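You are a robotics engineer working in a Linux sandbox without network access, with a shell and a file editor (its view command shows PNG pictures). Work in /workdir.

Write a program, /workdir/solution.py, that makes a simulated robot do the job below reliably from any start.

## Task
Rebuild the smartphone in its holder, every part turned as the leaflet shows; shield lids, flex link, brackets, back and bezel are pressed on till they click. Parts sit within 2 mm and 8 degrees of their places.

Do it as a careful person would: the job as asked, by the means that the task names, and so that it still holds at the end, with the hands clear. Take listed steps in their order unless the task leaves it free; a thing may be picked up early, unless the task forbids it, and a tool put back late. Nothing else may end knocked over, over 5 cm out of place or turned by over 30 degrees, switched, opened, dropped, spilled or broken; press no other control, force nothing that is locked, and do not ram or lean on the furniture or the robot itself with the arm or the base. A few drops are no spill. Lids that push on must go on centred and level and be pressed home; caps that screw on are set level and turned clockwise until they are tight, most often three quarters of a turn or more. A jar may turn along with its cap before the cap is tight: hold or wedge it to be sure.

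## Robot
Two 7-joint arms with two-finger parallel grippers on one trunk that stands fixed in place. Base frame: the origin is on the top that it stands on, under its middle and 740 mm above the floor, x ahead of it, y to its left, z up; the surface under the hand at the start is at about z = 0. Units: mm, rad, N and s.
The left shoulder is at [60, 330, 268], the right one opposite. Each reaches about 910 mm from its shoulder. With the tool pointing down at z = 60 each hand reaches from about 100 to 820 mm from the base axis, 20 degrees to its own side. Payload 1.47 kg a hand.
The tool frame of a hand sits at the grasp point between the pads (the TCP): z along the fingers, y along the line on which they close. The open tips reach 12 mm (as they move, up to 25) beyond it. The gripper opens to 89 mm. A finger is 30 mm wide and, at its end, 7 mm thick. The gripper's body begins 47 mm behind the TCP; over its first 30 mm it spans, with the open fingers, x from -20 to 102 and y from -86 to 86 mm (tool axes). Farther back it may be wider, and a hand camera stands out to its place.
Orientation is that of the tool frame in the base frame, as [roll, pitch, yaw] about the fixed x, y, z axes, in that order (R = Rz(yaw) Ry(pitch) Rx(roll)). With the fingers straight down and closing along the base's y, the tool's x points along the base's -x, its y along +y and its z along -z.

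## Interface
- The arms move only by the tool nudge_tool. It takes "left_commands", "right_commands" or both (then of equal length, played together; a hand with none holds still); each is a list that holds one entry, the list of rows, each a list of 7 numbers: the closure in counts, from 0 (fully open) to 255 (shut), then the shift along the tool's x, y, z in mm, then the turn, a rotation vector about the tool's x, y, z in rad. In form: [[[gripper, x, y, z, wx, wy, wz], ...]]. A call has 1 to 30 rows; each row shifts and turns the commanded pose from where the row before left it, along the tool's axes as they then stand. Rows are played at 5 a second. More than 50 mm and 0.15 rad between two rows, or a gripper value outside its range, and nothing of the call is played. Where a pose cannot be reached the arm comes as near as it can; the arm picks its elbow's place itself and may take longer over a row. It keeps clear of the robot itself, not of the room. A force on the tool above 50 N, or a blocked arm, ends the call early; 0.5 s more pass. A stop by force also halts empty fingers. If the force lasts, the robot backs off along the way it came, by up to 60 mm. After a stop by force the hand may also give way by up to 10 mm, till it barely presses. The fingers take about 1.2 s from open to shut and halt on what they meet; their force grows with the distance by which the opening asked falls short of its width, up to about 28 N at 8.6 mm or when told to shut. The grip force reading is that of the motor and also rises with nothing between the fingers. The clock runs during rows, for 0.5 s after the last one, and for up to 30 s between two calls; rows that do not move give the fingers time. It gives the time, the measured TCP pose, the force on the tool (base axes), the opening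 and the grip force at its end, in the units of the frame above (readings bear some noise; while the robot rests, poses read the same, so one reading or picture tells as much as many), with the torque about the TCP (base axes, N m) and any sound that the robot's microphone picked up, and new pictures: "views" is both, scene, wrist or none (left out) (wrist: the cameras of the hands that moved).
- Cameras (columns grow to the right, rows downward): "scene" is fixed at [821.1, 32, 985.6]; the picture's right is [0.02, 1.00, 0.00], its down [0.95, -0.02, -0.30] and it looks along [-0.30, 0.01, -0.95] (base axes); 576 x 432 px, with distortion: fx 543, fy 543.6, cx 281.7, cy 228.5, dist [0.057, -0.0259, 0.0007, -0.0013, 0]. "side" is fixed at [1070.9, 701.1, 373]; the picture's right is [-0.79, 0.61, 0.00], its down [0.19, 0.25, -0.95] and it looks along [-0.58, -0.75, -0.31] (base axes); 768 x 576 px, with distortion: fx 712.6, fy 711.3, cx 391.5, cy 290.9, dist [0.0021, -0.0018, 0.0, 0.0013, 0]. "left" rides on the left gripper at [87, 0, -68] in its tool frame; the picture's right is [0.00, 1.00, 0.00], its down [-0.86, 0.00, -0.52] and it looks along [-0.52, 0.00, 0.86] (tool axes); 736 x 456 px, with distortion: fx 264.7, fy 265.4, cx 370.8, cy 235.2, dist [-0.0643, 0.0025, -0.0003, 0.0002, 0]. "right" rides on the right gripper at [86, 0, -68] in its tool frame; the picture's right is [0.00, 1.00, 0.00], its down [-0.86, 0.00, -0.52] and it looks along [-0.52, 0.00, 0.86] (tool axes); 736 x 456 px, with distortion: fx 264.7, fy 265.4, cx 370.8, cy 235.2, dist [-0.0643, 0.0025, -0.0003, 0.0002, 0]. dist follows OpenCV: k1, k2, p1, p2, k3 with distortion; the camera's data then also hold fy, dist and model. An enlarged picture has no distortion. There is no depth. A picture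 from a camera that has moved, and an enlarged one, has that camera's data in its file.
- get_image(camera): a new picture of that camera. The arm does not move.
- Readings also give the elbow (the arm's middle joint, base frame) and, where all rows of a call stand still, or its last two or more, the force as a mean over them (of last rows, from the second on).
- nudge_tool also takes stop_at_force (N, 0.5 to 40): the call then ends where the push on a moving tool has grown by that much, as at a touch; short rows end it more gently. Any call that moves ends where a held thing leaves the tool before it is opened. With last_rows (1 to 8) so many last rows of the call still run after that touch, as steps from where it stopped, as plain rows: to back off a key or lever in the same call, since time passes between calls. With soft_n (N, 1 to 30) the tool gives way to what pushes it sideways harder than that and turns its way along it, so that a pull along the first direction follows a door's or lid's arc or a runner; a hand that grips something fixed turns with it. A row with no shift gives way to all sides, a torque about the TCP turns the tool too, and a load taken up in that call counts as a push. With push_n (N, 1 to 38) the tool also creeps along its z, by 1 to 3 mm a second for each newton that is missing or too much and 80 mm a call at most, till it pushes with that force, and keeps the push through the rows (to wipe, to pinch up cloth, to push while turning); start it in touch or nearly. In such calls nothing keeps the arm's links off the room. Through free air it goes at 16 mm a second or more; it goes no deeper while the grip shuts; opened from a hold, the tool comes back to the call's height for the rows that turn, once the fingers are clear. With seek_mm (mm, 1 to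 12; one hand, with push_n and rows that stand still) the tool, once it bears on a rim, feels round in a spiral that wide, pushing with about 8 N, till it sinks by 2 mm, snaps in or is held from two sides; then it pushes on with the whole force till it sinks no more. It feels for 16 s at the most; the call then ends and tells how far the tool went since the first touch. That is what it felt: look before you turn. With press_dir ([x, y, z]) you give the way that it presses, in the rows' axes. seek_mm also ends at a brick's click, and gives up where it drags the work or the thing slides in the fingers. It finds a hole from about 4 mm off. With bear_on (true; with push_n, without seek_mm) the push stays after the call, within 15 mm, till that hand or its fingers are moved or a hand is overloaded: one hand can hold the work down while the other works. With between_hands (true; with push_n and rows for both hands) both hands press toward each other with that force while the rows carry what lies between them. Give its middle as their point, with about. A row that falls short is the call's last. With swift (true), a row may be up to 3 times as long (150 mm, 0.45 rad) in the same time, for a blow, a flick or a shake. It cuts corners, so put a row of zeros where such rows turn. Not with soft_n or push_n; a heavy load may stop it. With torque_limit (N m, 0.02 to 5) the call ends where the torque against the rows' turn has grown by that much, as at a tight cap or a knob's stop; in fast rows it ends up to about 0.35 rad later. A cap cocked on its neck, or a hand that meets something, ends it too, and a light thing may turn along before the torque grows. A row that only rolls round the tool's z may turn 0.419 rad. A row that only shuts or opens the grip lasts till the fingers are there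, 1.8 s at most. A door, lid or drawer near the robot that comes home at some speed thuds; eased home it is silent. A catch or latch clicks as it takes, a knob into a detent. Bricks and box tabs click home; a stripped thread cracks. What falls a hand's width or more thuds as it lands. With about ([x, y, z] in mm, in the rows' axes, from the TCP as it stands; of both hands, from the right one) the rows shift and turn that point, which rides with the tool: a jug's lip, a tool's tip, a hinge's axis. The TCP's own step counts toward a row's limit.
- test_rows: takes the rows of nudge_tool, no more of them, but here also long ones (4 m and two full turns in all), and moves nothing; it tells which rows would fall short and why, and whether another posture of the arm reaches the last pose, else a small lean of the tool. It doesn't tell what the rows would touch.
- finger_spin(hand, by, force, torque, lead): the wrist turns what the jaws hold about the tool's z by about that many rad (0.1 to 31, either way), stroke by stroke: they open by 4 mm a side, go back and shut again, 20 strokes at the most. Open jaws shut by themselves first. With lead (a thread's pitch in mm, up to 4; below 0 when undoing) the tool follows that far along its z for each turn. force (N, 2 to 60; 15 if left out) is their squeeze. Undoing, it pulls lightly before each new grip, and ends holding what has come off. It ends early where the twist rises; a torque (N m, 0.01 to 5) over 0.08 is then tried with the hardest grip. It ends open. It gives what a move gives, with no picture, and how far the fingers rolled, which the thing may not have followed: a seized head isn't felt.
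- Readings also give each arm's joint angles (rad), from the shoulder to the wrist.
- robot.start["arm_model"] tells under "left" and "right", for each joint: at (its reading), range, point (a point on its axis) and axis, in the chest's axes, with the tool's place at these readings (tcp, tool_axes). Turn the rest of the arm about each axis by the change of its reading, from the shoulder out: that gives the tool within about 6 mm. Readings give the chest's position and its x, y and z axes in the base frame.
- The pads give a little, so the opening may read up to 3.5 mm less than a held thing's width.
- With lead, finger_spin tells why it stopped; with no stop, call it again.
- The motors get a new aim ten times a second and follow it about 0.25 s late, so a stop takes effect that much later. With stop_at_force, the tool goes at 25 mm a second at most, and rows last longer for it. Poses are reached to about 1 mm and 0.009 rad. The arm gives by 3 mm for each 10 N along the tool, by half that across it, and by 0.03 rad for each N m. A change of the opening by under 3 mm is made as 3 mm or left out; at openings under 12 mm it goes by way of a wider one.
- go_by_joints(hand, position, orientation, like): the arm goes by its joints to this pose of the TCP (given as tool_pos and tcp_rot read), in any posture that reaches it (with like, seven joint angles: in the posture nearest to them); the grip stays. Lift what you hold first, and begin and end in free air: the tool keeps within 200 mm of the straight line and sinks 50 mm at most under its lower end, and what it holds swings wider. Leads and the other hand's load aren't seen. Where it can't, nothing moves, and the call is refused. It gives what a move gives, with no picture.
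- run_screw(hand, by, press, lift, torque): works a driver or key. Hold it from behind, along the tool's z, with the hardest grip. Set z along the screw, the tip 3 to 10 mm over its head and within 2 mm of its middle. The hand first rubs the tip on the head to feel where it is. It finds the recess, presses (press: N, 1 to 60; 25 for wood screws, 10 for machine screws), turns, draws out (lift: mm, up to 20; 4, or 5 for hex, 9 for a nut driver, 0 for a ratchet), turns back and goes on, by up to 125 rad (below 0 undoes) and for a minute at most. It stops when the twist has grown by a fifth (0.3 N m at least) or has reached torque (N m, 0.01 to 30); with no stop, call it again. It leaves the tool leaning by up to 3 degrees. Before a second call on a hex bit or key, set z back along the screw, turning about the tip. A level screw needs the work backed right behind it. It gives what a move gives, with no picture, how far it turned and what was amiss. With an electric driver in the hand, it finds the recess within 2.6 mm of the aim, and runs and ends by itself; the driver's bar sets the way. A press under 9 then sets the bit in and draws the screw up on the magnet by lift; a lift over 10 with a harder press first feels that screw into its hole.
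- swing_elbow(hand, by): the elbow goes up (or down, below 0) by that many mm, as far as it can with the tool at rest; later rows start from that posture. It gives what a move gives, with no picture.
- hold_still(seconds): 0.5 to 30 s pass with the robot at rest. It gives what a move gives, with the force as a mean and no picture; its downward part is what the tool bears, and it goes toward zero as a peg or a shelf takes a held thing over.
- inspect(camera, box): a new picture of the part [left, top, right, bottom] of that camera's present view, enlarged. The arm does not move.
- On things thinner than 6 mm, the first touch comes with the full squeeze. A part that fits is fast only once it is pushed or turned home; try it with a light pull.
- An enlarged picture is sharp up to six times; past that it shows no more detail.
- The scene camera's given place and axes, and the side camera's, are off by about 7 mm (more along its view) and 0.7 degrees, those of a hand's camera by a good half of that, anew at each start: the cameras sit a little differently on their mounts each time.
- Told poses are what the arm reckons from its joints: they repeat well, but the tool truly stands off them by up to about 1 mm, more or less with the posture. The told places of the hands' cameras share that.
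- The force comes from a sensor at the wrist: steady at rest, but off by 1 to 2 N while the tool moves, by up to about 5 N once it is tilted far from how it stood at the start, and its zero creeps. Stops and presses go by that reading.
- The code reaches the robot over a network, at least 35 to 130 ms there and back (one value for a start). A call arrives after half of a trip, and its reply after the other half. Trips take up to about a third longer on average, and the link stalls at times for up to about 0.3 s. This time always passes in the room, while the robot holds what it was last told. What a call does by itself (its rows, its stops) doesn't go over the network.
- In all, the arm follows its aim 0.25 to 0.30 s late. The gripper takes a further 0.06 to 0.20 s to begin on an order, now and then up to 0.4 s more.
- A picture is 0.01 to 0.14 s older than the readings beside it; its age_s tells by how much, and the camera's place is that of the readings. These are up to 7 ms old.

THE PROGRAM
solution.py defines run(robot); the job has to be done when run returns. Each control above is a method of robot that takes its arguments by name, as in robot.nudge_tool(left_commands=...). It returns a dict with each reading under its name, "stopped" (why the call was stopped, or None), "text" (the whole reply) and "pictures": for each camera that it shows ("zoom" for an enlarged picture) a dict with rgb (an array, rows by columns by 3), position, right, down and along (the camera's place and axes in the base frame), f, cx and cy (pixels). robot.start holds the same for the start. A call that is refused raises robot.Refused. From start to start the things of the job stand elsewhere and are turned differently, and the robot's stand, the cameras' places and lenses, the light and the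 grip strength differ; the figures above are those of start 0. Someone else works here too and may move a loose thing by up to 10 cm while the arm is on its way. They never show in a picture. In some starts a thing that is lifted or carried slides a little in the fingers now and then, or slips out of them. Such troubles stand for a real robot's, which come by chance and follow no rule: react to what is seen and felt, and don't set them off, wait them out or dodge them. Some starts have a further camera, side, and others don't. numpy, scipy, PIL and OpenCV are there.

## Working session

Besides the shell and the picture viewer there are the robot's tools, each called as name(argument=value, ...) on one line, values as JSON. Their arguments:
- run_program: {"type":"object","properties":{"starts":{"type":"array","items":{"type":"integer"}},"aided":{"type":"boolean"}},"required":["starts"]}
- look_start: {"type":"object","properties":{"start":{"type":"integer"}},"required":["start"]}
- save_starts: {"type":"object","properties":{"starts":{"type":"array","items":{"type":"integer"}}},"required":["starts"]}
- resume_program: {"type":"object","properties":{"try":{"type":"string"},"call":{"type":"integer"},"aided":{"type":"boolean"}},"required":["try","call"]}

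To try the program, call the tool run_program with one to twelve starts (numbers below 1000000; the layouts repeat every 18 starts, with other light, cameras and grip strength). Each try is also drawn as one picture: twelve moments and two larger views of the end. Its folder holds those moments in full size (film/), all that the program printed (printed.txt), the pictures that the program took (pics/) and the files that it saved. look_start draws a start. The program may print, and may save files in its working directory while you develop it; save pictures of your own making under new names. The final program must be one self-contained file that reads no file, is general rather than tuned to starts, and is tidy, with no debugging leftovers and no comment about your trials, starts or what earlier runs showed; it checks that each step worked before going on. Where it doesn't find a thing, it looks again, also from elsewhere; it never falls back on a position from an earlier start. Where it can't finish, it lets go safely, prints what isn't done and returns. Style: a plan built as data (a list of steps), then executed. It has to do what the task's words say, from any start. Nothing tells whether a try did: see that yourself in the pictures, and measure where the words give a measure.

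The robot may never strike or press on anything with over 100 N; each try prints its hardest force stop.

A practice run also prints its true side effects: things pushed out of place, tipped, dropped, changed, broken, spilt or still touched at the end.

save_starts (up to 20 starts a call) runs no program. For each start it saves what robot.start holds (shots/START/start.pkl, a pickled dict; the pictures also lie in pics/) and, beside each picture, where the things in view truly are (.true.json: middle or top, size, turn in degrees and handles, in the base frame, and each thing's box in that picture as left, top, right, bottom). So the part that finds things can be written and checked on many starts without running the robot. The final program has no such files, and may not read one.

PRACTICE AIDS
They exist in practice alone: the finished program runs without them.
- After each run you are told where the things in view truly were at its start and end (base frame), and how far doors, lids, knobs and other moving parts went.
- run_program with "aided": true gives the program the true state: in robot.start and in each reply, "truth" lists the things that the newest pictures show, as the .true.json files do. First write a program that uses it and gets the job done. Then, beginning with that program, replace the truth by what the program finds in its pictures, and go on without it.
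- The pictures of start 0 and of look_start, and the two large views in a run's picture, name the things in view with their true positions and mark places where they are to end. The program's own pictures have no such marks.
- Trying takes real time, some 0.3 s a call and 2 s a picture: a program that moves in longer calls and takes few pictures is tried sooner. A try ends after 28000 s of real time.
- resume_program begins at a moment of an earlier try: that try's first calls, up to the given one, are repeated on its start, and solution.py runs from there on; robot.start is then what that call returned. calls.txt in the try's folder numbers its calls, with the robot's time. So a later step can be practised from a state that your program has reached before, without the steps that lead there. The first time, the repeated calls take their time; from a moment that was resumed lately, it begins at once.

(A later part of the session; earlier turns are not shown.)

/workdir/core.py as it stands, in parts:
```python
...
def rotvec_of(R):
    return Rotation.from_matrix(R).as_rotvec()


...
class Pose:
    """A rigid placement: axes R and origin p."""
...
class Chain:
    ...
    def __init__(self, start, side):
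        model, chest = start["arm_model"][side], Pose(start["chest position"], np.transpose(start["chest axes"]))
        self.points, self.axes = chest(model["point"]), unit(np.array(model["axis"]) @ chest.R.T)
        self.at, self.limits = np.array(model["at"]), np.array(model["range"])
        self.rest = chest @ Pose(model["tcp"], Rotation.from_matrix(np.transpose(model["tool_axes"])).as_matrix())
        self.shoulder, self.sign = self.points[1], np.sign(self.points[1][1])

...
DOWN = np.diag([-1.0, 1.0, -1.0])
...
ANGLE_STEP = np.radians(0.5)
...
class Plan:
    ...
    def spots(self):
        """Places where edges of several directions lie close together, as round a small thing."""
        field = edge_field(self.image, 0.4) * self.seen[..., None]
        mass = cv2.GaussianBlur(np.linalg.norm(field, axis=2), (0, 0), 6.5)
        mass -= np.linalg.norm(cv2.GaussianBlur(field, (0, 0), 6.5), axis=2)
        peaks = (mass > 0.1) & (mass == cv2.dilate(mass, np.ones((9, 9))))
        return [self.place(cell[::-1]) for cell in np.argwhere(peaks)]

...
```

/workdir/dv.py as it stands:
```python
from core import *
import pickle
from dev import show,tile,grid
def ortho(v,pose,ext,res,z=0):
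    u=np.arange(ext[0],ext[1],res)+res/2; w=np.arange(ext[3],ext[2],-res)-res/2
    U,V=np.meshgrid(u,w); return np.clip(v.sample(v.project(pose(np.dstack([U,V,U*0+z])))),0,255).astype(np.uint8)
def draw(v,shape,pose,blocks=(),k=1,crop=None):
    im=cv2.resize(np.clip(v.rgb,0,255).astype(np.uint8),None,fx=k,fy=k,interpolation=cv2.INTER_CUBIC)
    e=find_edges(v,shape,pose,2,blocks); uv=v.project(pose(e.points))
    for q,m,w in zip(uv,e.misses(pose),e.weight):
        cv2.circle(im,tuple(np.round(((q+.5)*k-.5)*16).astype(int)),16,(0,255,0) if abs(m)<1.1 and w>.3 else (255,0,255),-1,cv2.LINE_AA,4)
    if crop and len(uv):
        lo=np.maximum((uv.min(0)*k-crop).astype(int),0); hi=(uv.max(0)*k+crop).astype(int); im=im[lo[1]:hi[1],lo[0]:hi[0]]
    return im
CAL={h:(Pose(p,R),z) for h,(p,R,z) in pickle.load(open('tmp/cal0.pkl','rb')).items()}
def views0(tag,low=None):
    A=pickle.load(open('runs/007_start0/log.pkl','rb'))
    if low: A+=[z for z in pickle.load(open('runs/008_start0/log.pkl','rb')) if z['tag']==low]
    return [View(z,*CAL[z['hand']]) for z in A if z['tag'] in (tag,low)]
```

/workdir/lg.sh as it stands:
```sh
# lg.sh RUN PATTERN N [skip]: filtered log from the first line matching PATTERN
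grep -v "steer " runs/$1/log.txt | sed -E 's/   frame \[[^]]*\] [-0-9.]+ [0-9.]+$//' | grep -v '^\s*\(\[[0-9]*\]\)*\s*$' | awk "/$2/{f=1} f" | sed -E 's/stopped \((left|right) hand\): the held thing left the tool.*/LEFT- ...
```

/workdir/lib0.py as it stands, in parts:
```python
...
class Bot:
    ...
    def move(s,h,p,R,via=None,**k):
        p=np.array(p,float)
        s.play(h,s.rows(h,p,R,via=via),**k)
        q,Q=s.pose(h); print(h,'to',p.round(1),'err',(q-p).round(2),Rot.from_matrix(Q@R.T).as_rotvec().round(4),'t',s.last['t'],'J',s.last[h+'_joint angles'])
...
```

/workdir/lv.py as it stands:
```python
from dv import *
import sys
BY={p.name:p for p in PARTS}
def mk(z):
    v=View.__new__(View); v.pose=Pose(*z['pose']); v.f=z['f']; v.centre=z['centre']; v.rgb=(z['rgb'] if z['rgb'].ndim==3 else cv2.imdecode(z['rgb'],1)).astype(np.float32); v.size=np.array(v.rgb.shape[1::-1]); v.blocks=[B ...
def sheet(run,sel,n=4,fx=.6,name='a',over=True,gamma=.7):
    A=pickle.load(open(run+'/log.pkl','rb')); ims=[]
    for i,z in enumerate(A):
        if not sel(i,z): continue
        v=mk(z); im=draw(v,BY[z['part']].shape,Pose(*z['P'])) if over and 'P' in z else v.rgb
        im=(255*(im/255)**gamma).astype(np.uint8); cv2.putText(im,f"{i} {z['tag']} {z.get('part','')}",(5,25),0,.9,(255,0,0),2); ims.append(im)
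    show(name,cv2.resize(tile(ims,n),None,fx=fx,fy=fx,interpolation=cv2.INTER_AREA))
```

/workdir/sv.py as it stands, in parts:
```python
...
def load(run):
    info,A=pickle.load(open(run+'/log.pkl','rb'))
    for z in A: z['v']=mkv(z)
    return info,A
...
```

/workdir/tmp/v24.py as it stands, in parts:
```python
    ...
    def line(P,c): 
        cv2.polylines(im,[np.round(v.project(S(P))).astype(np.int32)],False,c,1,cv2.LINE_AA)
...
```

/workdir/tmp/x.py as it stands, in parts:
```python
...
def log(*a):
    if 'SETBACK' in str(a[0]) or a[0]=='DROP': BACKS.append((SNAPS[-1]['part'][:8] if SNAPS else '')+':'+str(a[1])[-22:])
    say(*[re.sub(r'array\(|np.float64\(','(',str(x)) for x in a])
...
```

View /workdir/tmp/a.png

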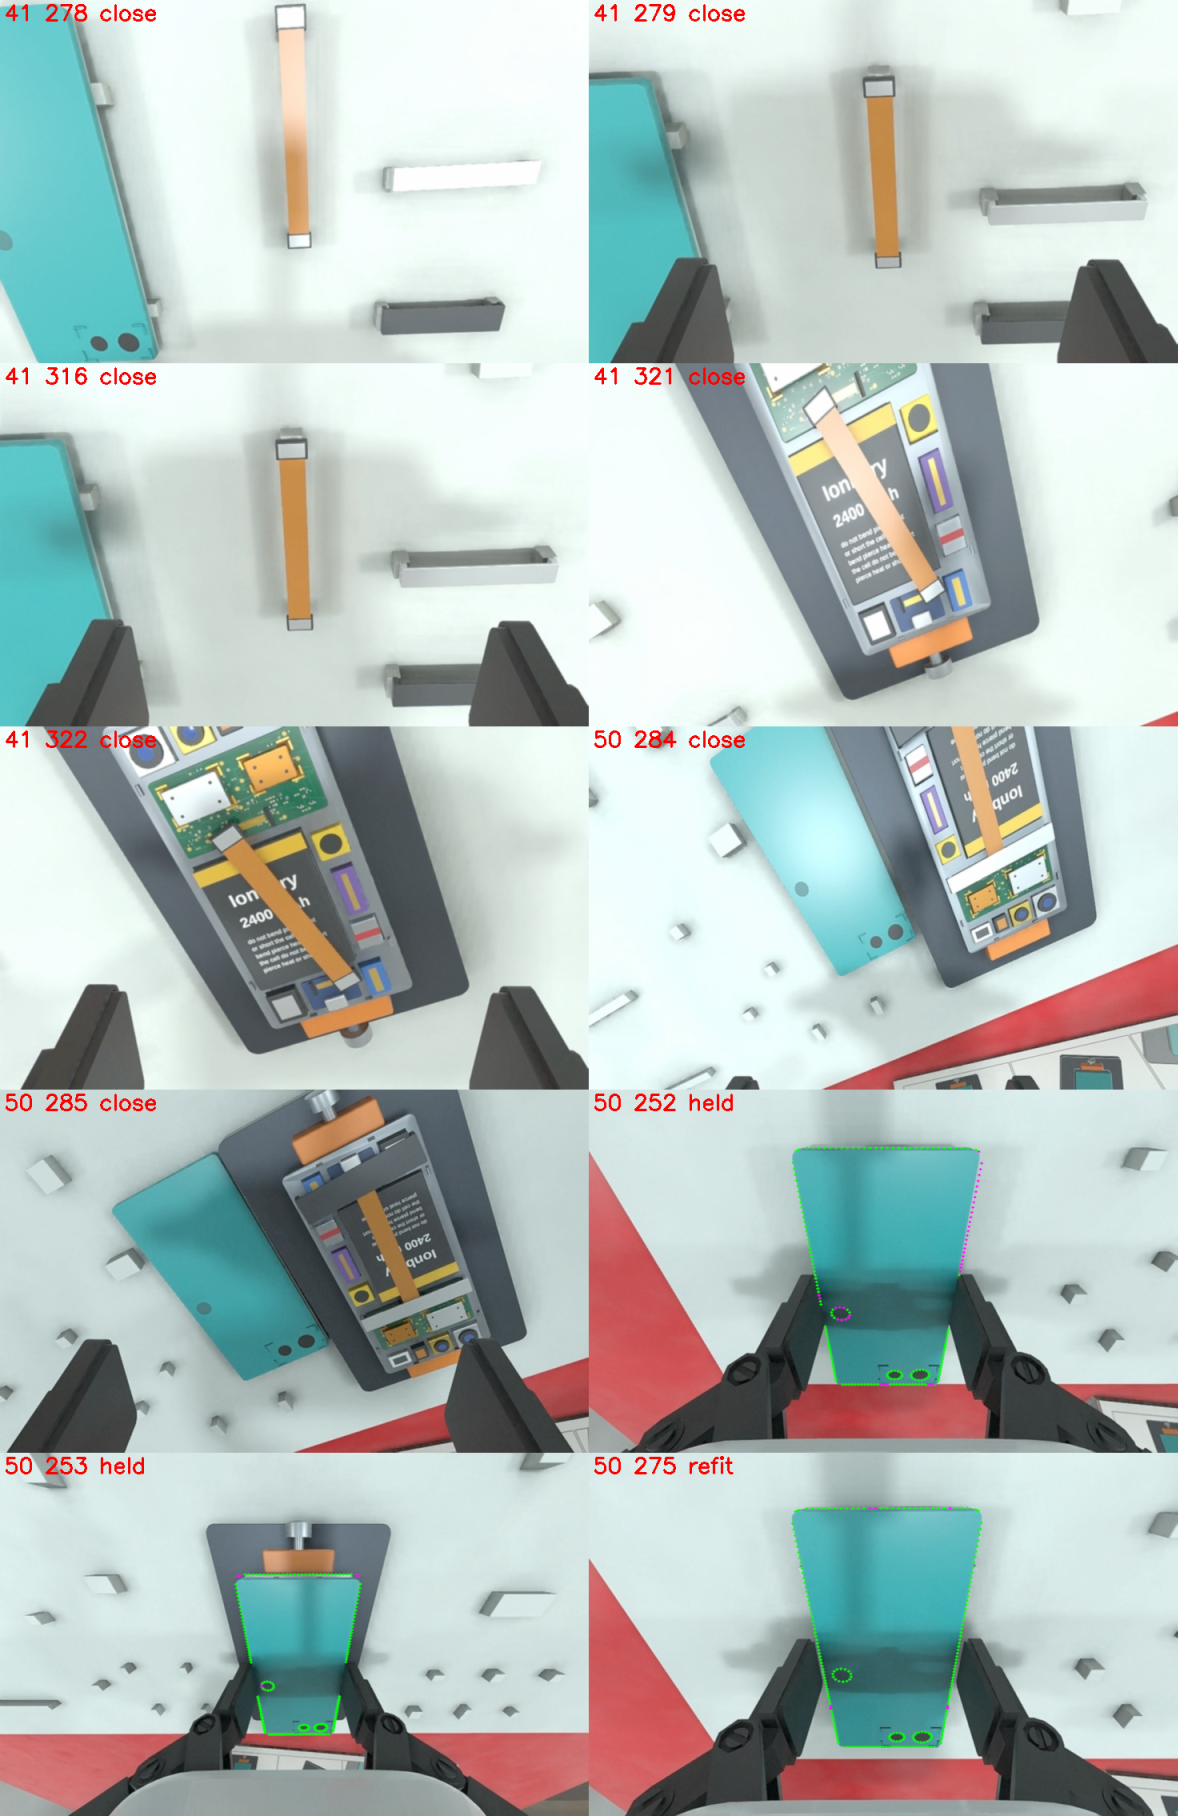

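```bash
cd /workdir && for s in 41 48 52; do echo "--- $s"; grep -E "^==| held |slid" runs/037_start$s/log.txt | sed -E 's/ +/ /g' | grep -B3 "slid" | cut -c1-110; done; W=150 sh lg.sh 037_start52 "== front camera 275" 75 7 | grep -v "refit\|depth err"
```

```text
--- 41
== vibration unit 937.8
[148] held [-0.11 -0. -0. ] [ 0.09 -0.78 -0.07] 1.0 10.1
[149] held [1.51 0.01 0.03] [-0.16 0.03 0.17] 0.85 10.1
SETBACK it slid in the fingers
--- 48
== back 1608.6
[268] held [0.6 0.11 0.01] [ 0.06 -0.31 0.2 ] 0.89 63.8
[269] held [ 1.15 -0.09 -0. ] [-0.23 -0.26 0.01] 0.9 63.8
SETBACK it slid in the fingers
== back 1655.8
[275] held [-0.07 0.13 0.04] [-0.08 0.14 0.05] 0.93 63.8
[276] held [ 1. -0.08 -0. ] [ 0.22 -0.28 0.03] 0.95 63.8
SETBACK it slid in the fingers
== back 1697.0
[282] held [-0.28 0.16 0.03] [0.2 0.09 0.19] 0.86 63.8
[283] held [ 1.42 -0.12 -0.01] [-0.04 -0.4 0.03] 0.92 63.8
SETBACK it slid in the fingers
--- 52
== fingerprint sensor 2338.9
[452] held [-0.23 0.26 -0. ] [ 0.03 -1.15 0.02] 0.8 10.9
[453] held [ 1.61 -0.05 0.04] [-0.03 0.9 -0.07] 0.76 10.9
SETBACK it slid in the fingers
--
== back 2905.8
[550] held [ 0.92 -0.36 0.01] [ 0.02 0.46 -0.08] 0.67 64.0
[551] held [1.58 0.16 0. ] [ 0.25 -0.81 0.26] 0.7 64.0
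SETBACK it slid in the fingers
 shut 9.9 18.5 [ 0.4 -0.5 -0.5]
[49] held [-0.16 0.25 -0.01] [-0.03 -1. -0.02] 0.97 9.9
 TEXT 300.4 LEFT-TOOL
SETBACK the right arm was stopped: LEFT-TOOL
== front camera 304.8
[50][51] close front camera [471.68 48.11 7.47] []
[52] close front camera [471.68 48.11 7.47] []
[53]survey 48.10875889013231 66 [('antenna', ([372., 16.]), 0.99), ('front cam', ([441., 45.]), 0.98), ('large shi', ([610., 20.]), 0.97), ('small shi
[59][60] close front camera [440.71 45.02 8.75] [('front cam', ([440.81, 44.24, 7.61]), 0, (0.97))]
 choose left cost 3.01 3.01 w 10 tool [10.5 0. 27.32] [ 0. 180. 0.] seat True lift 1.8 -inf pitch 0.0
SETBACK it is no longer there
== front camera 355.1
[63][64] close front camera [440.81 44.24 7.61] []
[65] close front camera [440.81 44.24 7.61] []
[66]survey 44.242054499465674 66 [('antenna', ([372., 16.]), 0.99), ('front cam', ([392., 63.]), 0.99), ('large shi', ([610., 19.]), 0.97), ('small sh
[72][73] close front camera [391.93 62.81 8.78] [('front cam', ([391.63, 62.17, 8.25]), 0, (0.74))]
 choose left cost 3.01 3.01 w 10 tool [-10.5 0. 27.32] [ 0. 180. 0.] seat True lift 1.8 -inf pitch 0.0
 touch True -0.58 [-0.6 1. 2.6]
 shut 9.9 18.3 [ 0.3 0.4 -0.2]
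[77] held [-0.25 0.18 -0.01] [-0.04 -0.46 0.03] 1.0 9.9
[78] held [ 0.15 -0.03 -0. ] [ 0.01 -0.12 -0. ] 0.96 9.9
 steered [-0.44 0.4 3.46] [-1.2 -0.2 0.1]
 down [-0.44 0.35 1.86] 0.45 2.9
 steered [-0. 0.17 3.62] [ 0.5 -0.5 0.1]
 down [-0.21 0.26 1.62] 0.27 2.9
[81] seat front camera [ 0.38 -0.21 0.03] [ 0.7 -1.8 0.1] 0.39 0.77
== wide camera 449.5
[82][83] close wide camera [643.76 85.51 7.11] [('wide came', ([643.3 , 85.51, 7.67]), 0, (0.82))]
 choose left cost 2.63 2.63 w 12 tool [ 0. 10.5 26.88] [ 127.3 -127.3 -0. ] seat True lift 2.3 -inf pitch 0.0
 touch True 0.29 [-0.3 0.7 2.4]
 shut 11.9 16.3 [ 0.3 0.4 -0.2]
[87] held [-0.09 0.21 0. ] [-0. 0.16 -0.12] 0.67 11.9
 TEXT 477.6 LEFT-TOOL
SETBACK the left arm was stopped: LEFT-TOOL
== wide camera 480.7
[88][89] close wide camera [471.81 130.57 34.07] [('battery', ([493.8 , 143.09, 30.97]), 0, (0.3))]
[90] close wide camera [471.81 130.57 34.07] [('wide came', ([474.02, 134.82, 32.31]), 177, (0.81)), ('battery', ([462.12, 118.79, 24.23]), 89, (0.09)
 on frame [-10.12 -48.63 6.86] [-164. 69.5 1.2] 0.79
 choose left cost 0.48 0.48 w 12 tool [ 9.37 -0.62 -21.62] [-1.5 1.5 0. ] seat False lift 0.0 0.0 pitch 1.25
 above wanted 0.8
SETBACK the fingers met something
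== wide camera 504.7
[93][94] close wide camera [474.02 134.82 32.31] [('wide came', ([474.36, 134.97, 34.17]), 0, (0.22))]
[95] close wide camera [474.02 134.82 32.31] [('wide came', ([474.46, 134.87, 32.96]), 177, (0.62))]
 on frame [-10.07 -48.68 7.02] [ 67. -166.9 -1.8] 0.88
 choose left cost 2.73 0.59 w 12 tool [ 11.34 0.47 -21.37] [ 1.1 0.4 -0. ] seat False lift 0.0 0.0 pitch 1.25
 shut 11.9 15.7 [0.4 0. 0.1]
 aside 1.5 [622.11 144.01 29.76] [-99.7 -69.1 -71.9]
 down True [ 0.39 -0.61 0.14] [ 0.8 -0.4 -0.4] [ 1.07 1.19 -0.58 1.33 -0.62 1.3 2.25]
== wide camera 543.6
[98][99] close wide camera [629.33 161.38 8.07] [('wide came', ([631.06, 168.16, 9.25]), 0, (0.24))]
[100] close wide camera [629.33 161.38 8.07] [('wide came', ([630.99, 168.25, 7.69]), 177, (0.7))]
 choose left cost 0.47 0.47 w 12 tool [ 9.03 -0.57 -21.77] [-1.4 2.3 0. ] seat False lift 0.0 0.0 pitch 1.25
 touch True 0.85 [-0.6 0.3 2.5]
 shut 11.9 15.8 [ 0.3 -0.1 -0.1]
 aside 0.96 [624.42 151.64 28.73] [ 94. -74.1 67.8]
 down True [-0.22 0.16 5.17] [ 0.1 0. -0.2] [ 0.38 0.87 -0.51 1.86 1.82 1.49 -2.58]
== wide camera 587.0
[103][104] close wide camera [628.81 132.45 8.07] [('wide came', ([630.23, 125.69, 9.24]), 0, (0.25))]
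[105] close wide camera [628.81 132.45 8.07] [('wide came', ([630.4 , 125.63, 7.87]), 177, (0.69))]
 choose left cost 0.46 0.46 w 12 tool [ 0.46 11.37 -20.78] [ 1.7 -3.4 89.9] seat False lift 0.0 0.0 pitch 1.25
```

```bash
cd /workdir
grep -E "^==|SETBACK|TEXT| aside| down T| down F|close.*\[\(" runs/037_start52/log.txt | sed -E 's/ +/ /g' | awk '/== wide camera 587/{f=1} f' | grep -v "heard: snap" | sed -E 's/^\[[0-9]+\](\[[0-9]+\])* close [a-z ]+\[[^]]*\]/ C/' | cut -c1-125 | head -90
```

```text
== wide camera 587.0
 C [('wide came', ([630.23, 125.69, 9.24]), 0, (0.25))]
 C [('wide came', ([630.4 , 125.63, 7.87]), 177, (0.69))]
 aside 1.1 [624.46 151.24 28.49] [ 94. -74.1 67.8]
 down True [ 0.14 -0.14 6.51] [0.2 0.4 1.3] [ 0.39 0.87 -0.51 1.86 1.82 1.49 -2.57]
== wide camera 630.1
 C [('wide came', ([629.94, 125.12, 9.12]), 0, (0.24))]
 C [('wide came', ([630.07, 125.06, 7.95]), 179, (0.83))]
 aside 1.17 [623.97 151.1 28.43] [ 94. -74.1 67.8]
 down True [0.13 0.1 6.67] [0.2 0.3 1.6] [ 0.38 0.86 -0.51 1.86 1.82 1.49 -2.57]
== wide camera 672.5
 C [('wide came', ([629.28, 125.21, 9.51]), 0, (0.25))]
 C [('wide came', ([629.35, 125.2 , 8.3 ]), 178, (0.65))]
SETBACK the fingers lost it
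== wide camera 704.4
 C [('wide came', ([631.25, 125.62, 10.03]), 0, (0.2))]
 C [('wide came', ([630.87, 125.44, 8.04]), 179, (0.85))]
 aside 0.71 [621.46 114.66 29.84] [-101.9 -67.1 -73.5]
 down True [ 0.24 -0.76 -0.44] [ 0.8 -0.6 0.4] [ 1.1 1.2 -0.57 1.29 -0.63 1.31 2.24]
== wide camera 744.0
 C [('wide came', ([627.56, 128.99, 9.14]), 90, (0.62))]
 aside 1.45 [609.71 115.08 27.74] [-102.2 -66.8 -73.7]
 down True [0.49 0.52 1.36] [0.8 0.1 1.1] [ 1.13 1.17 -0.58 1.35 -0.63 1.29 2.26]
== wide camera 783.8
 C [('wide came', ([615.96, 130.5 , 7.54]), 0, (0.8))]
== main camera 836.2
 C [('main came', ([358.34, 50.15, 7.74]), 0, (0.75))]
== charging board 917.2
 C [('charging ', ([545.08, 289.42, 17.18]), 0, (0.91))]
== headphone jack 960.4
 C [('headphone', ([663.72, 313.2 , 7.37]), 0, (0.89))]
 TEXT 988.7 stopped (left hand): the held thing left the tool; the commanded pose is now the measured one
SETBACK the left arm was stopped: stopped (left hand): the held thing left the tool; the commanded pose is now the measured o
== headphone jack 991.8
 C [('headphone', ([543.23, 173.82, 34.1 ]), 0, (0.94))]
== ringer 1069.0
 C [('ringer', ([602.01, 234.44, 7.95]), 0, (0.73))]
== vibration unit 1159.4
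 C [('vibration', ([ 454.67, -112.12, 15.16]), 177, (0.43))]
 C [('vibration', ([395.03, 8.2 , 11.68]), 179, (0.42))]
 C [('vibration', ([453.63, -50.45, 13.41]), 159, (0.45))]
 C [('large shi', ([602.3 , 289.22, 5.59]), 0, (0.39))]
 C [('large shi', ([602.38, 289.24, 5.74]), 178, (0.36)), ('vibration', ([604.96, 297.87, 8.87]), 96, (0.25))]
 C [('silver br', ([464.55, 287.81, 16.6 ]), 0, (0.81))]
 C [('silver br', ([464.56, 287.82, 16.35]), 0, (0.65))]
 C [('vibration', ([452.86, -50.28, 14.17]), 172, (0.44))]
 C [('large shi', ([394.4 , 13.09, 6.23]), 0, (0.37))]
 C [('vibration', ([393.02, 9.74, 12. ]), 172, (0.46))]
 C [('vibration', ([390.19, -49.6 , 8.41]), 172, (0.34))]
 C [('vibration', ([428.95, 171.23, 30.28]), 0, (0.28)), ('black bra', ([393.54, 145.05, 7.72]), 0, (0.0))]
 C [('vibration', ([427.88, 171.12, 32.02]), 21, (0.2)), ('black bra', ([396.34, 149.36, 19.15]), 40, (0.14))]
 C [('black bra', ([497.9 , 171.16, 38.87]), 0, (0.22)), ('vibration', ([538.51, 172.28, 26.55]), 0, (0.0))]
 C [('vibration', ([502.88, 178.54, 37.18]), 93, (0.18)), ('black bra', ([497.43, 170.56, 21.5 ]), 89, (0.1))]
 C [('vibration', ([540.92, 129.21, 35.68]), 0, (0.31))]
 C [('vibration', ([540.97, 128.93, 36.17]), 0, (0.27))]
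 C [('vibration', ([453.21, 8.66, 7.08]), 178, (0.27))]
 C [('vibration', ([ 395.02, -110.98, 7.68]), 94, (0.42))]
 C [('vibration', ([604.44, 408.75, 6.18]), 177, (0.38))]
 C [('vibration', ([605.5 , 348.03, 15.19]), 177, (0.36))]
 C [('vibration', ([ 662.7 , -206.63, 2.4 ]), 0, (0.28))]
 C [('vibration', ([ 662.93, -200.18, 2.2 ]), 176, (0.31))]
 C [('vibration', ([ 664.26, -206.97, 5.47]), 0, (0.27))]
 C [('vibration', ([ 663.1 , -231.17, 2.78]), 174, (0.33))]
 C [('vibration', ([454.73, 9.37, 8.74]), 176, (0.39))]
 C [('vibration', ([ 658.15, -181.79, -5.23]), 0, (0.29))]
 C [('vibration', ([ 660.48, -194.61, -1.05]), 93, (0.47))]
 C [('vibration', ([ 661.65, -272.43, 2.14]), 0, (0.27))]
 C [('vibration', ([ 661.71, -272.46, 2.23]), 0, (0.29)), ('silver br', ([ 666.29, -255.57, 15.89]), 37, (0.09))]
 C [('large shi', ([ 663.12, -226.13, 1.89]), 0, (0.37))]
 C [('vibration', ([ 663.02, -231.04, 2.62]), 178, (0.34)), ('large shi', ([ 663.07, -215.89, 1.84]), 179, (0.31))]
 C [('large shi', ([453.78, -47.35, 5.66]), 0, (0.29))]
 C [('vibration', ([455.58, -51.38, 6.37]), 176, (0.37)), ('large shi', ([448.01, -50.44, -1.1 ]), 91, (0.1))]
 C [('vibration', ([ 454.5 , -112.14, 15.08]), 176, (0.38))]
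 C [('vibration', ([389.49, -48.82, 2.75]), 0, (0.25))]
 C [('vibration', ([391.75, -50.51, 8.3 ]), 177, (0.31))]
 C [('vibration', ([ 394.21, -107.18, 11.63]), 177, (0.26))]
 C [('vibration', ([ 662.6 , -206.86, 2.54]), 0, (0.31))]
 C [('vibration', ([ 662.5 , -206.84, 2.29]), 0, (0.27))]
 C [('vibration', ([ 661.65, -194.76, 1.98]), 0, (0.32))]
 C [('vibration', ([ 660.4 , -194.98, -1.89]), 91, (0.43))]
 C [('large shi', ([602.5 , 289.29, 5.58]), 0, (0.31))]
 C [('large shi', ([602.52, 289.32, 6.05]), 176, (0.32))]
 C [('large shi', ([543.92, 287.36, 14.31]), 0, (0.33))]
 C [('large shi', ([552.78, 290.04, -4.91]), 92, (0.29)), ('vibration', ([544.77, 292.59, 7.51]), 42, (0.14))]
 C [('silver br', ([464.65, 287.98, 16.65]), 0, (0.82))]
 C [('silver br', ([464.66, 289.42, 16.54]), 0, (0.79))]
 C [('vibration', ([604.93, 410.48, 6.66]), 86, (0.36))]
 C [('vibration', ([603.69, 348.11, 8.4 ]), 178, (0.29))]
 C [('vibration', ([ 661.91, -272.37, 3.19]), 0, (0.23))]
 C [('vibration', ([ 661.71, -272.61, 2.16]), 0, (0.27))]
```

```bash
cd /workdir && grep -E "^==|SETBACK|TEXT| aside| down T| down F|close.*\[\(|choose| seat " runs/037_start52/log.txt | sed -E 's/ +/ /g' | awk '/== vibration unit 1159/{f=1} f' | grep -v "heard: snap" | sed -E 's/^\[[0-9]+\](\[[0-9]+\])* close [a-z ]+\[[^]]*\]/ C/' | cut -c1-135 | awk '/^ C/{c=$0; next} {if(c)print c; c=""; print}' | head -70; python - <<'E'
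import json,glob
for f in glob.glob('shots/16/pics/*scene*.true.json'):
    t=json.load(open(f))
    for x in (t if isinstance(t,list) else t.get('things',t)):
        if 'vib' in str(x): print(x)
E
```

```text
== vibration unit 1159.4
 C [('vibration', ([438.58, 368.55, 9.67]), 45, (0.54))]
 choose left cost 9.32 0.36 w 13 tool [-10.56 0.25 25.62] [165.6 -0.4 69.1] seat False lift 0.0 0.0 pitch 0.0
 aside 0.31 [398.14 373.3 33.17] [179.6 11.4 0. ]
 down True [ 0.36 -0.1 -0.47] [-0.3 -0.8 3.1] [-0.07 0.01 -0.06 2.72 0. 0.41 0. ]
== vibration unit 2236.3
 C [('vibration', ([386.15, 371.18, 7.36]), 0, (0.77))]
 choose left cost 1.13 1.13 w 10 tool [ 0. 10.5 26.32] [ 127.3 -127.3 -0. ] seat True lift 0.7 -inf pitch 0.0
 TEXT 2278.9 stops so far: 1, the hardest at 60 N
 TEXT 2278.9 stopped in row 3 (left hand): the force on the tool passed its limit at 60 N (the readings are from after the stop); the c
[436] seat vibration unit [ 0.36 0.18 -0.1 ] [-1. 0.2 0.1] 0.36 0.85
== antenna 2290.6
 C [('antenna', ([372.19, 14.88, 7.42]), 0, (0.98))]
 choose left cost 1.61 1.13 w 8 tool [ -0. -10.5 26.24] [127.3 127.3 0. ] seat True lift 0.7 -inf pitch 0.0
[446] seat antenna [-0.14 -0.16 0.07] [ 0.6 -0.9 -0. ] 0.16 0.86
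== fingerprint sensor 2338.9
 C [('fingerpri', ([ 382.9 , -128.36, 8.06]), 0, (0.97))]
 choose right cost 1.02 0.97 w 11 tool [-7.5 0. 26.35] [180. -0. 0.] seat True lift 0.7 -inf pitch 0.0
SETBACK it slid in the fingers
 aside 0.92 [527.55 45.96 30.12] [169.8 59.7 0. ]
 down True [-0.15 0.14 1.38] [ 0. -1.8 2.2] [ 0.66 0.68 0.02 1.67 -0.02 0.79 0.01]
== fingerprint sensor 2379.5
 C [('fingerpri', ([533.1 , 50.31, 7.09]), 0, (0.98))]
 choose right cost 1.02 0.97 w 11 tool [ 7.5 0. 26.35] [ 0. 180. 0.] seat True lift 0.7 -inf pitch 0.0
[463] seat fingerprint sensor [0.3 0.09 0.35] [0.3 0. 0.5] 0.35 0.97
[465] seat earpiece [0.07 0.07 0.1 ] [ 0.1 -0.1 -0.5] 0.13 0.91
 seat front camera [ 0.2 -0.19 -0. ] [ 1.1 -0.6 0.2] 0.21 0.91
 seat wide camera [ 0.29 0.06 -0.77] [ 1.4 -3.5 -0.9] 0.84 0.85
 seat main camera [ 0.36 0.34 -0.54] [ 1.9 -3.3 -0.9] 0.77 0.93
 seat charging board [-0.08 0.01 0.27] [ 0.4 -0.1 0.1] 0.22 0.8
 seat headphone jack [ 0.28 -0.06 -0.29] [-0.5 -1.3 -0.6] 0.36 0.97
 seat ringer [-0.12 -0.12 -0.33] [-0.7 -0.4 -0.1] 0.31 0.96
 seat vibration unit [-0.24 0.93 0.96] [ 4.8 -1.4 0.4] 1.06 0.79
 seat antenna [-0.07 -0.1 0.09] [ 0.1 -2.5 0.1] 0.18 0.96
 seat fingerprint sensor [0.11 0.11 0.43] [ 0.6 0.4 -0.1] 0.34 0.89
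== main board 2453.7
 C [('main boar', ([534.56, -22. , 16.17]), 0, (0.87))]
 choose right cost 1.86 1.86 w 54 tool [-0. -4.5 22.31] [ 127.3 -127.3 -0. ] seat True lift 1.8 -inf pitch 0.0
[475] seat main board [-0.31 0.17 0.19] [-0. -0.2 0.2] 0.36 0.91
[477] seat earpiece [0.07 0.02 0.21] [ 0.1 -0.6 -0.7] 0.18 0.91
 seat front camera [ 0.14 -0.28 0.15] [ 0.9 -0.3 0.1] 0.29 0.95
 seat wide camera [ 0.27 0.02 -0.71] [ 1.4 -3.4 -0.8] 0.79 0.85
 seat main camera [ 0.36 0.3 -0.45] [ 2. -3.5 -0.8] 0.73 0.93
 seat charging board [-0.09 -0.03 0.23] [ 0.4 -0.3 0.2] 0.22 0.78
 seat headphone jack [ 0.31 -0.1 -0.28] [-0.4 -1.8 -0.4] 0.37 0.97
 seat ringer [-0.13 -0.17 -0.37] [-0.8 -0.4 -0.2] 0.33 0.96
 seat vibration unit [-0.22 0.6 0.63] [ 2.2 -0.8 0.2] 0.62 0.77
 seat antenna [-0.08 -0.16 0.13] [-0.3 -2.8 -0. ] 0.24 0.96
 seat fingerprint sensor [0.09 0.09 0.5 ] [ 0.8 0.3 -0.1] 0.4 0.92
 seat main board [-0.3 0.12 0.29] [-0. 0. 0.3] 0.36 0.88
== battery 2508.4
 C [('battery', ([ 564.7 , -120.35, 16.21]), 0, (0.88))]
 choose right cost 5.52 5.51 w 42 tool [ 0. 1.5 25.12] [ 127.3 -127.3 -0. ] seat True lift 3.5 4.7 pitch 0.0
[487] seat battery [-0.02 0.05 0.18] [ 0.3 0.3 -0. ] 0.27 0.94
[489] seat earpiece [ 0.05 -0.03 0.28] [ 0.2 -0.2 -0.5] 0.21 0.9
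 seat front camera [ 0.22 -0.32 0.2 ] [ 1.2 -0.9 0.1] 0.33 0.86
 seat wide camera [ 0.32 -0.08 -0.63] [ 1.2 -3.6 -1. ] 0.74 0.83
 seat main camera [ 0.32 0.18 -0.34] [ 1.7 -2.9 -0.6] 0.58 0.92
 seat charging board [-0.06 -0.06 0.35] [ 0.4 -0.2 0.1] 0.28 0.74
 seat headphone jack [ 0.36 -0.11 -0.23] [-0.1 -1.9 -0.4] 0.41 0.96
 seat ringer [-0.1 -0.15 -0.17] [-0.6 -0.3 -0.2] 0.18 0.96
 seat vibration unit [-0.1 0.6 0.43] [ 3.4 -1.1 0.2] 0.62 0.81
 seat antenna [-0.03 -0.21 0.18] [-0.2 -3. 0.1] 0.27 0.96
 seat fingerprint sensor [0.11 0.23 0.56] [1.2 0.4 0.2] 0.47 0.91
 seat main board [-0.28 0.04 0.42] [-0.1 0.1 0.3] 0.35 0.88
 seat battery [-0.01 0.03 0.38] [ 0.4 -0.1 0. ] 0.41 0.93
== small shield lid 2561.7
 C [('small shi', ([609.52, -40.56, 14.55]), 0, (0.91))]
 choose right cost 2.26 2.26 w 15 tool [-0. -4.5 24.84] [ 127.3 -127.3 -0. ] seat True lift 2.2 -inf pitch 0.0
[499] seat small shield lid [-0.1 -0.09 1.33] [ 1.2 -0. -0.4] 0.94 0.79
{'name': 'vibration unit', 'centre': [439.0, 369.0, 9.0], 'size': [10.0, 13.0, 5.0], 'yaw': 108.0, 'tilt': 46, 'foot_top_z': [4.0, 14.0]}
```

```bash
cd /workdir && awk '/== vibration unit 2236/{f=1} f' runs/037_start52/log.txt | head -34 | sed -E 's/ +/ /g' | cut -c1-250; grep -n "survey 330" runs/037_start52/log.txt | cut -c1-400 | head -3; cat > tmp/v.py <<'E'
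from lv import *
A=pickle.load(open('runs/037_start52/log.pkl','rb'))
idx=[i for i,z in enumerate(A) if z['tag']=='zoom' and np.min(np.hypot(*(z['spots'][:,:2]-(439,369)).T))<25]
print([(i,A[i]['spots'][np.argmin(np.hypot(*(A[i]['spots'][:,:2]-(439,369)).T))]) for i in idx])
ov=[i for i,z in enumerate(A) if z['tag']=='over' and abs(z['y']-330)<1]
cl=[i for i,z in enumerate(A) if z['tag']=='close' and z['part']=='vibration unit' and np.hypot(*(z['P'][0][:2]-(439,369)))<20]
sheet('runs/037_start52',lambda i,z:i in idx[:1]+ov[:1]+cl[:2],n=2,fx=.8,over=False)
E
python tmp/v.py
```

```text
== vibration unit 2236.3
[427][428] close vibration unit [389.46 371.84 7.17] [('vibration', ([386.15, 371.18, 7.36]), 0, (0.77))]
 choose left cost 1.13 1.13 w 10 tool [ 0. 10.5 26.32] [ 127.3 -127.3 -0. ] seat True lift 0.7 -inf pitch 0.0
[429][430] refit [-0.16 0.58 0. ] 0.99
 touch True 0.01 [ 0. -1. 3.1]
 depth error -0.63
[431] refit [ 0.11 -0.06 0. ] 1.0
 shut 9.9 18.3 [ 0.9 -0.8 0.1]
[432] held [-0.06 0.21 -0. ] [-0.13 -0.51 0.22] 0.97 9.9
[433] held [-0. -0.06 -0. ] [-0.03 -0.34 -0.02] 0.92 9.9
 frame [ 0.76 -0.3 0.21] 0.1 0.85
[434] steer 0.72 0.02 [-0. -1. -5.] [ 2. -3. 1.]
 steer 0.56 0.12 [ 1. 1. -0.] [-2. 3. -1.]
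 steer 0.16 0.12 [0. 0. 0.] [0. 1. 1.]
 steer 0.19 0.07 [-0. 0. 0.] [ 1. 0. -1.]
 steer 1.09 0.1 [-1. -1. 0.] [-1. -2. 1.]
 steered [-1.06 0.46 3.9 ] [-0.8 -0. 0.4]
 down [-0.96 0.36 2.4 ] 1.0 1.7
 steer 1.0 0.07 [1. 1. 1.] [ 0. 3. -1.]
 steer 0.61 0.1 [-0. 0. -1.] [-2. -3. 0.]
 steer 0.25 0.05 [-0. -1. -0.] [4. 1. 0.]
 TEXT 2278.9 stops so far: 1, the hardest at 60 N
 TEXT 2278.9 stopped in row 3 (left hand): the force on the tool passed its limit at 60 N (the readings are from after the stop); the commanded pose is now the measured one
 steer 1.6 0.09 [-2. 0. -1.] [-3. -2. 0.]
 steer 0.88 0.08 [ 2. -0. 1.] [-2. 5. 1.]
 steered [-0.52 -0.1 3.82] [1.3 1.5 0.5]
 down [-0.42 -0.3 2.72] 0.48 0.8
 frame [-0.29 0.17 0.28] -0.05 0.88
[435] frame [ 0.46 -0.33 0.11] -0.02 0.95
[436] seat vibration unit [ 0.36 0.18 -0.1 ] [-1. 0.2 0.1] 0.36 0.85
== antenna 2290.6
[437][438] close antenna [372.67 15.93 8.4 ] [('antenna', ([372.19, 14.88, 7.42]), 0, (0.98))]
 choose left cost 1.61 1.13 w 8 tool [ -0. -10.5 26.24] [127.3 127.3 0. ] seat True lift 0.7 -inf pitch 0.0
[439][440] refit [ 0.58 -0.19 -0. ] 1.0
15:[7]survey 330 23 [('ringer', ([602., 236.]), 0.99), ('headphone', ([663., 313.]), 0.98), ('silver br', ([465., 290.]), 0.95), ('black bra', ([400., 290.]), 0.8), ('charging ', ([545., 290.]), 0.79), ('flex link', ([480., 360.]), 0.77)]
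446:[285]survey 330 59 [('silver br', ([465., 290.]), 0.96), ('black bra', ([400., 290.]), 0.91), ('flex link', ([480., 360.]), 0.74)]
[(405, array([438.        , 368.        ,   8.67266613]))]
```

View /workdir/tmp/a.png

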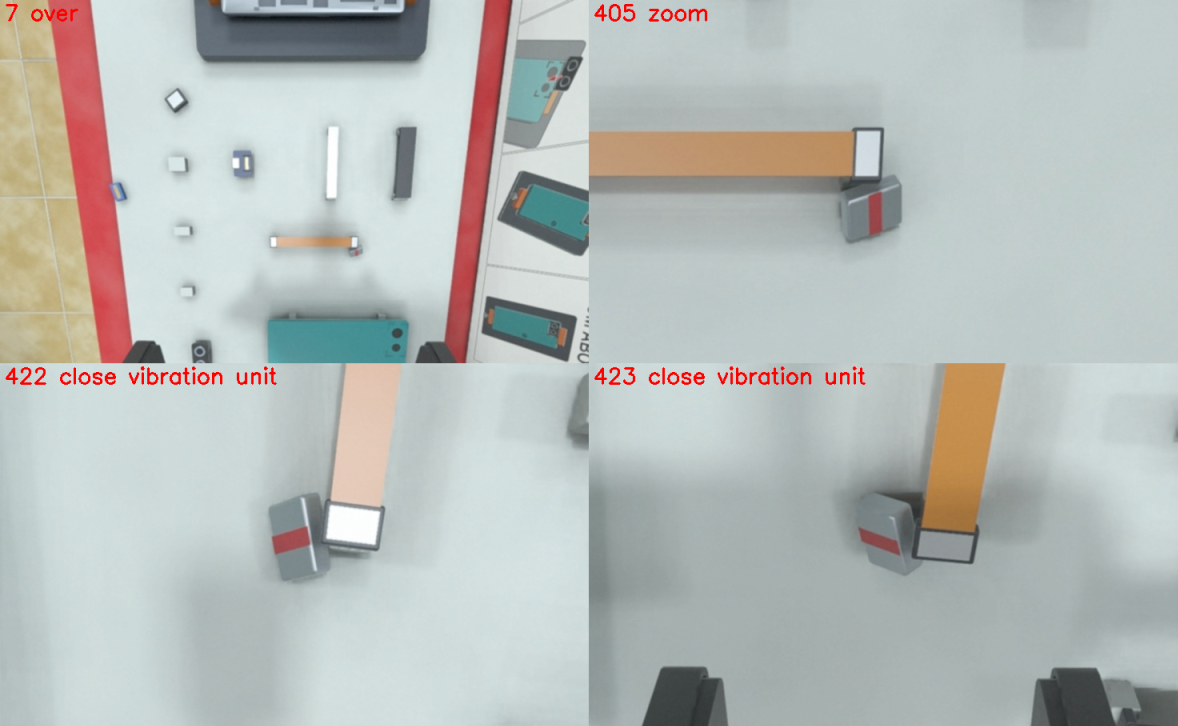

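```bash
cd /workdir && cat > tmp/an_exp.py <<'E'
import pickle,numpy as np
from core import *
np.set_printoptions(precision=2,suppress=True,linewidth=220)
D=pickle.load(open('runs/038_start43/exp.pkl','rb'))
for side in('left','right'):
    P=[Pose(*d[3]) for d in D if d[0]==side]; A=[Pose(*d[2]) for d in D if d[0]==side]
    conc=lambda v,q: np.abs(np.exp(2j*np.pi*v/q).mean(0))
    best=[]
    for L in range(-60,330,2):
        v=np.array([p((0,0,-L)) for p in P]); best.append((conc(v,1)[:2].sum(),L,conc(v,1)))
    print(side,sorted(best,key=lambda b:-b[0])[:4])
    for nm,f in (('euler',lambda R:Rotation.from_matrix(R).as_euler('xyz')),('rv base',lambda R:rotvec_of(R@P[0].R.T)),('rv tool',lambda R:rotvec_of(P[0].R.T@R)),('rv abs',lambda R:rotvec_of(R)),('rv down',lambda R:rotvec_of(R@DOWN.T)),('quat',lambda R:Rotation.from_matrix(R).as_quat(canonical=True))):
        v=np.array([f(p.R) for p in P]); v=np.unwrap(v,axis=0)
        qs=np.arange(.003,.014,.00002); c=np.array([conc(v,q) for q in qs])
        print('  ',nm,[(round(qs[k],5),round(c[k,i],2)) for i,k in enumerate(c.argmax(0))])
E
python tmp/an_exp.py
```

```text
left [(np.float64(0.4706292251741487), 268, array([0.22, 0.25, 0.4 ])), (np.float64(0.4630956590304147), 266, array([0.22, 0.24, 0.4 ])), (np.float64(0.4627952826412217), 270, array([0.21, 0.26, 0.4 ])), (np.float64(0.44087804908129147), 264, array([0.22, 0.23, 0.4 ]))]
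   euler [(np.float64(0.01368), np.float64(0.28)), (np.float64(0.003), np.float64(0.21)), (np.float64(0.00924), np.float64(0.61))]
   rv base [(np.float64(0.00662), np.float64(0.39)), (np.float64(0.0035), np.float64(0.34)), (np.float64(0.00924), np.float64(0.61))]
   rv tool [(np.float64(0.0137), np.float64(0.28)), (np.float64(0.01222), np.float64(0.21)), (np.float64(0.00928), np.float64(0.61))]
   rv abs [(np.float64(0.00486), np.float64(0.31)), (np.float64(0.01396), np.float64(0.5)), (np.float64(0.00304), np.float64(0.33))]
   rv down [(np.float64(0.003), np.float64(0.38)), (np.float64(0.01128), np.float64(0.24)), (np.float64(0.00922), np.float64(0.61))]
   quat [(np.float64(0.01374), np.float64(0.91)), (np.float64(0.00458), np.float64(0.61)), (np.float64(0.00848), np.float64(0.37)), (np.float64(0.01398), np.float64(0.3))]
right [(np.float64(0.5347416914596701), 4, array([0.26, 0.28, 0.22])), (np.float64(0.5322172048471714), 6, array([0.25, 0.28, 0.22])), (np.float64(0.5311214419121089), 2, array([0.26, 0.27, 0.22])), (np.float64(0.5238554365230693), 8, array([0.25, 0.27, 0.22]))]
   euler [(np.float64(0.00824), np.float64(0.34)), (np.float64(0.00438), np.float64(0.28)), (np.float64(0.01398), np.float64(0.41))]
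   rv base [(np.float64(0.01294), np.float64(0.27)), (np.float64(0.00914), np.float64(0.41)), (np.float64(0.01398), np.float64(0.41))]
   rv tool [(np.float64(0.00824), np.float64(0.34)), (np.float64(0.00438), np.float64(0.27)), (np.float64(0.0138), np.float64(0.41))]
   rv abs [(np.float64(0.00342), np.float64(0.25)), (np.float64(0.0043), np.float64(0.33)), (np.float64(0.00314), np.float64(0.32))]
   rv down [(np.float64(0.00326), np.float64(0.3)), (np.float64(0.00518), np.float64(0.29)), (np.float64(0.01396), np.float64(0.41))]
   quat [(np.float64(0.01362), np.float64(0.84)), (np.float64(0.00618), np.float64(0.41)), (np.float64(0.00398), np.float64(0.3)), (np.float64(0.01398), np.float64(0.48))]
```

```bash
cd /workdir && cat > tmp/an_exp.py <<'E'
import pickle,numpy as np
from core import *
np.set_printoptions(precision=2,suppress=True,linewidth=220)
D=pickle.load(open('runs/038_start43/exp.pkl','rb'))
import cv2
ims=[]
for side in('left','right'):
    R=[d for d in D if d[0]==side]
    P=[Pose(*d[3]) for d in R]; A=[Pose(*d[2]) for d in R]
    for kind in range(4):
        im=np.full((400,400,3),255,np.uint8)
        for k in range(-4,5): cv2.line(im,(200+40*k,0),(200+40*k,400),(225,225,225)); cv2.line(im,(0,200+40*k),(400,200+40*k),(225,225,225))
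        for i in range(1,len(P)):
            v=[rotvec_of(P[i].R@P[i-1].R.T)/ANGLE_STEP, rotvec_of(P[i].R@A[i].R.T)/ANGLE_STEP*4, P[i].p-P[i-1].p, (P[i].p-A[i].p)*4][kind]
            c={'direct':(0,0,255),'long':(0,160,0),'lift4':(255,0,0),'slow':(0,0,0)}.get(R[i][1],(200,200,0))
            cv2.circle(im,(int(200+40*v[0]),int(200-40*v[1])),2,c,-1)
        cv2.putText(im,side+' '+['rot incr','rot resid x4','pos incr','pos resid x4'][kind],(5,15),0,.5,(0,0,0))
        ims.append(im)
cv2.imwrite('tmp/a.png',np.vstack([np.hstack(ims[:4]),np.hstack(ims[4:])]))
st=pickle.load(open('shots/7/start.pkl','rb'))
m=st['arm_model']['left']; print(m if len(str(m))<900 else str(m)[:900])
E
python tmp/an_exp.py
```

```text
{'at': [1.44129, -0.79971, -0.77911, 2.12232, -0.53198, 1.63904, -2.34345], 'range': [[-3.05433, 3.05433], [-2.02458, 2.05949], [-3.05433, 3.05433], [-0.05236, 3.15905], [-3.05433, 3.05433], [-1.65806, 3.10669], [-3.05433, 3.05433]], 'point': [[60.0, 330.0, 0.0], [60.0, 330.0, 0.0], [32.9, 538.4, 204.2], [72.8, 517.3, 231.0], [336.2, 303.4, 321.5], [336.2, 303.4, 321.5], [389.5, 249.1, 224.6]], 'axis': [[0.0, 0.0, -1.0], [0.9916, 0.1292, 0.0], [0.0927, -0.7112, -0.6969], [0.6423, 0.5775, -0.504], [-0.6966, 0.7141, -0.0695], [0.7157, 0.6984, 0.0023], [-0.0026, -0.0006, 1.0]], 'slides': [False, False, False, False, False, False, False], 'tcp': [389.9, 249.2, 74.8], 'tool_axes': [[-1.0, -0.0006, -0.0026], [-0.0006, 1.0, 0.0006], [0.0026, 0.0006, -1.0]]}
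```

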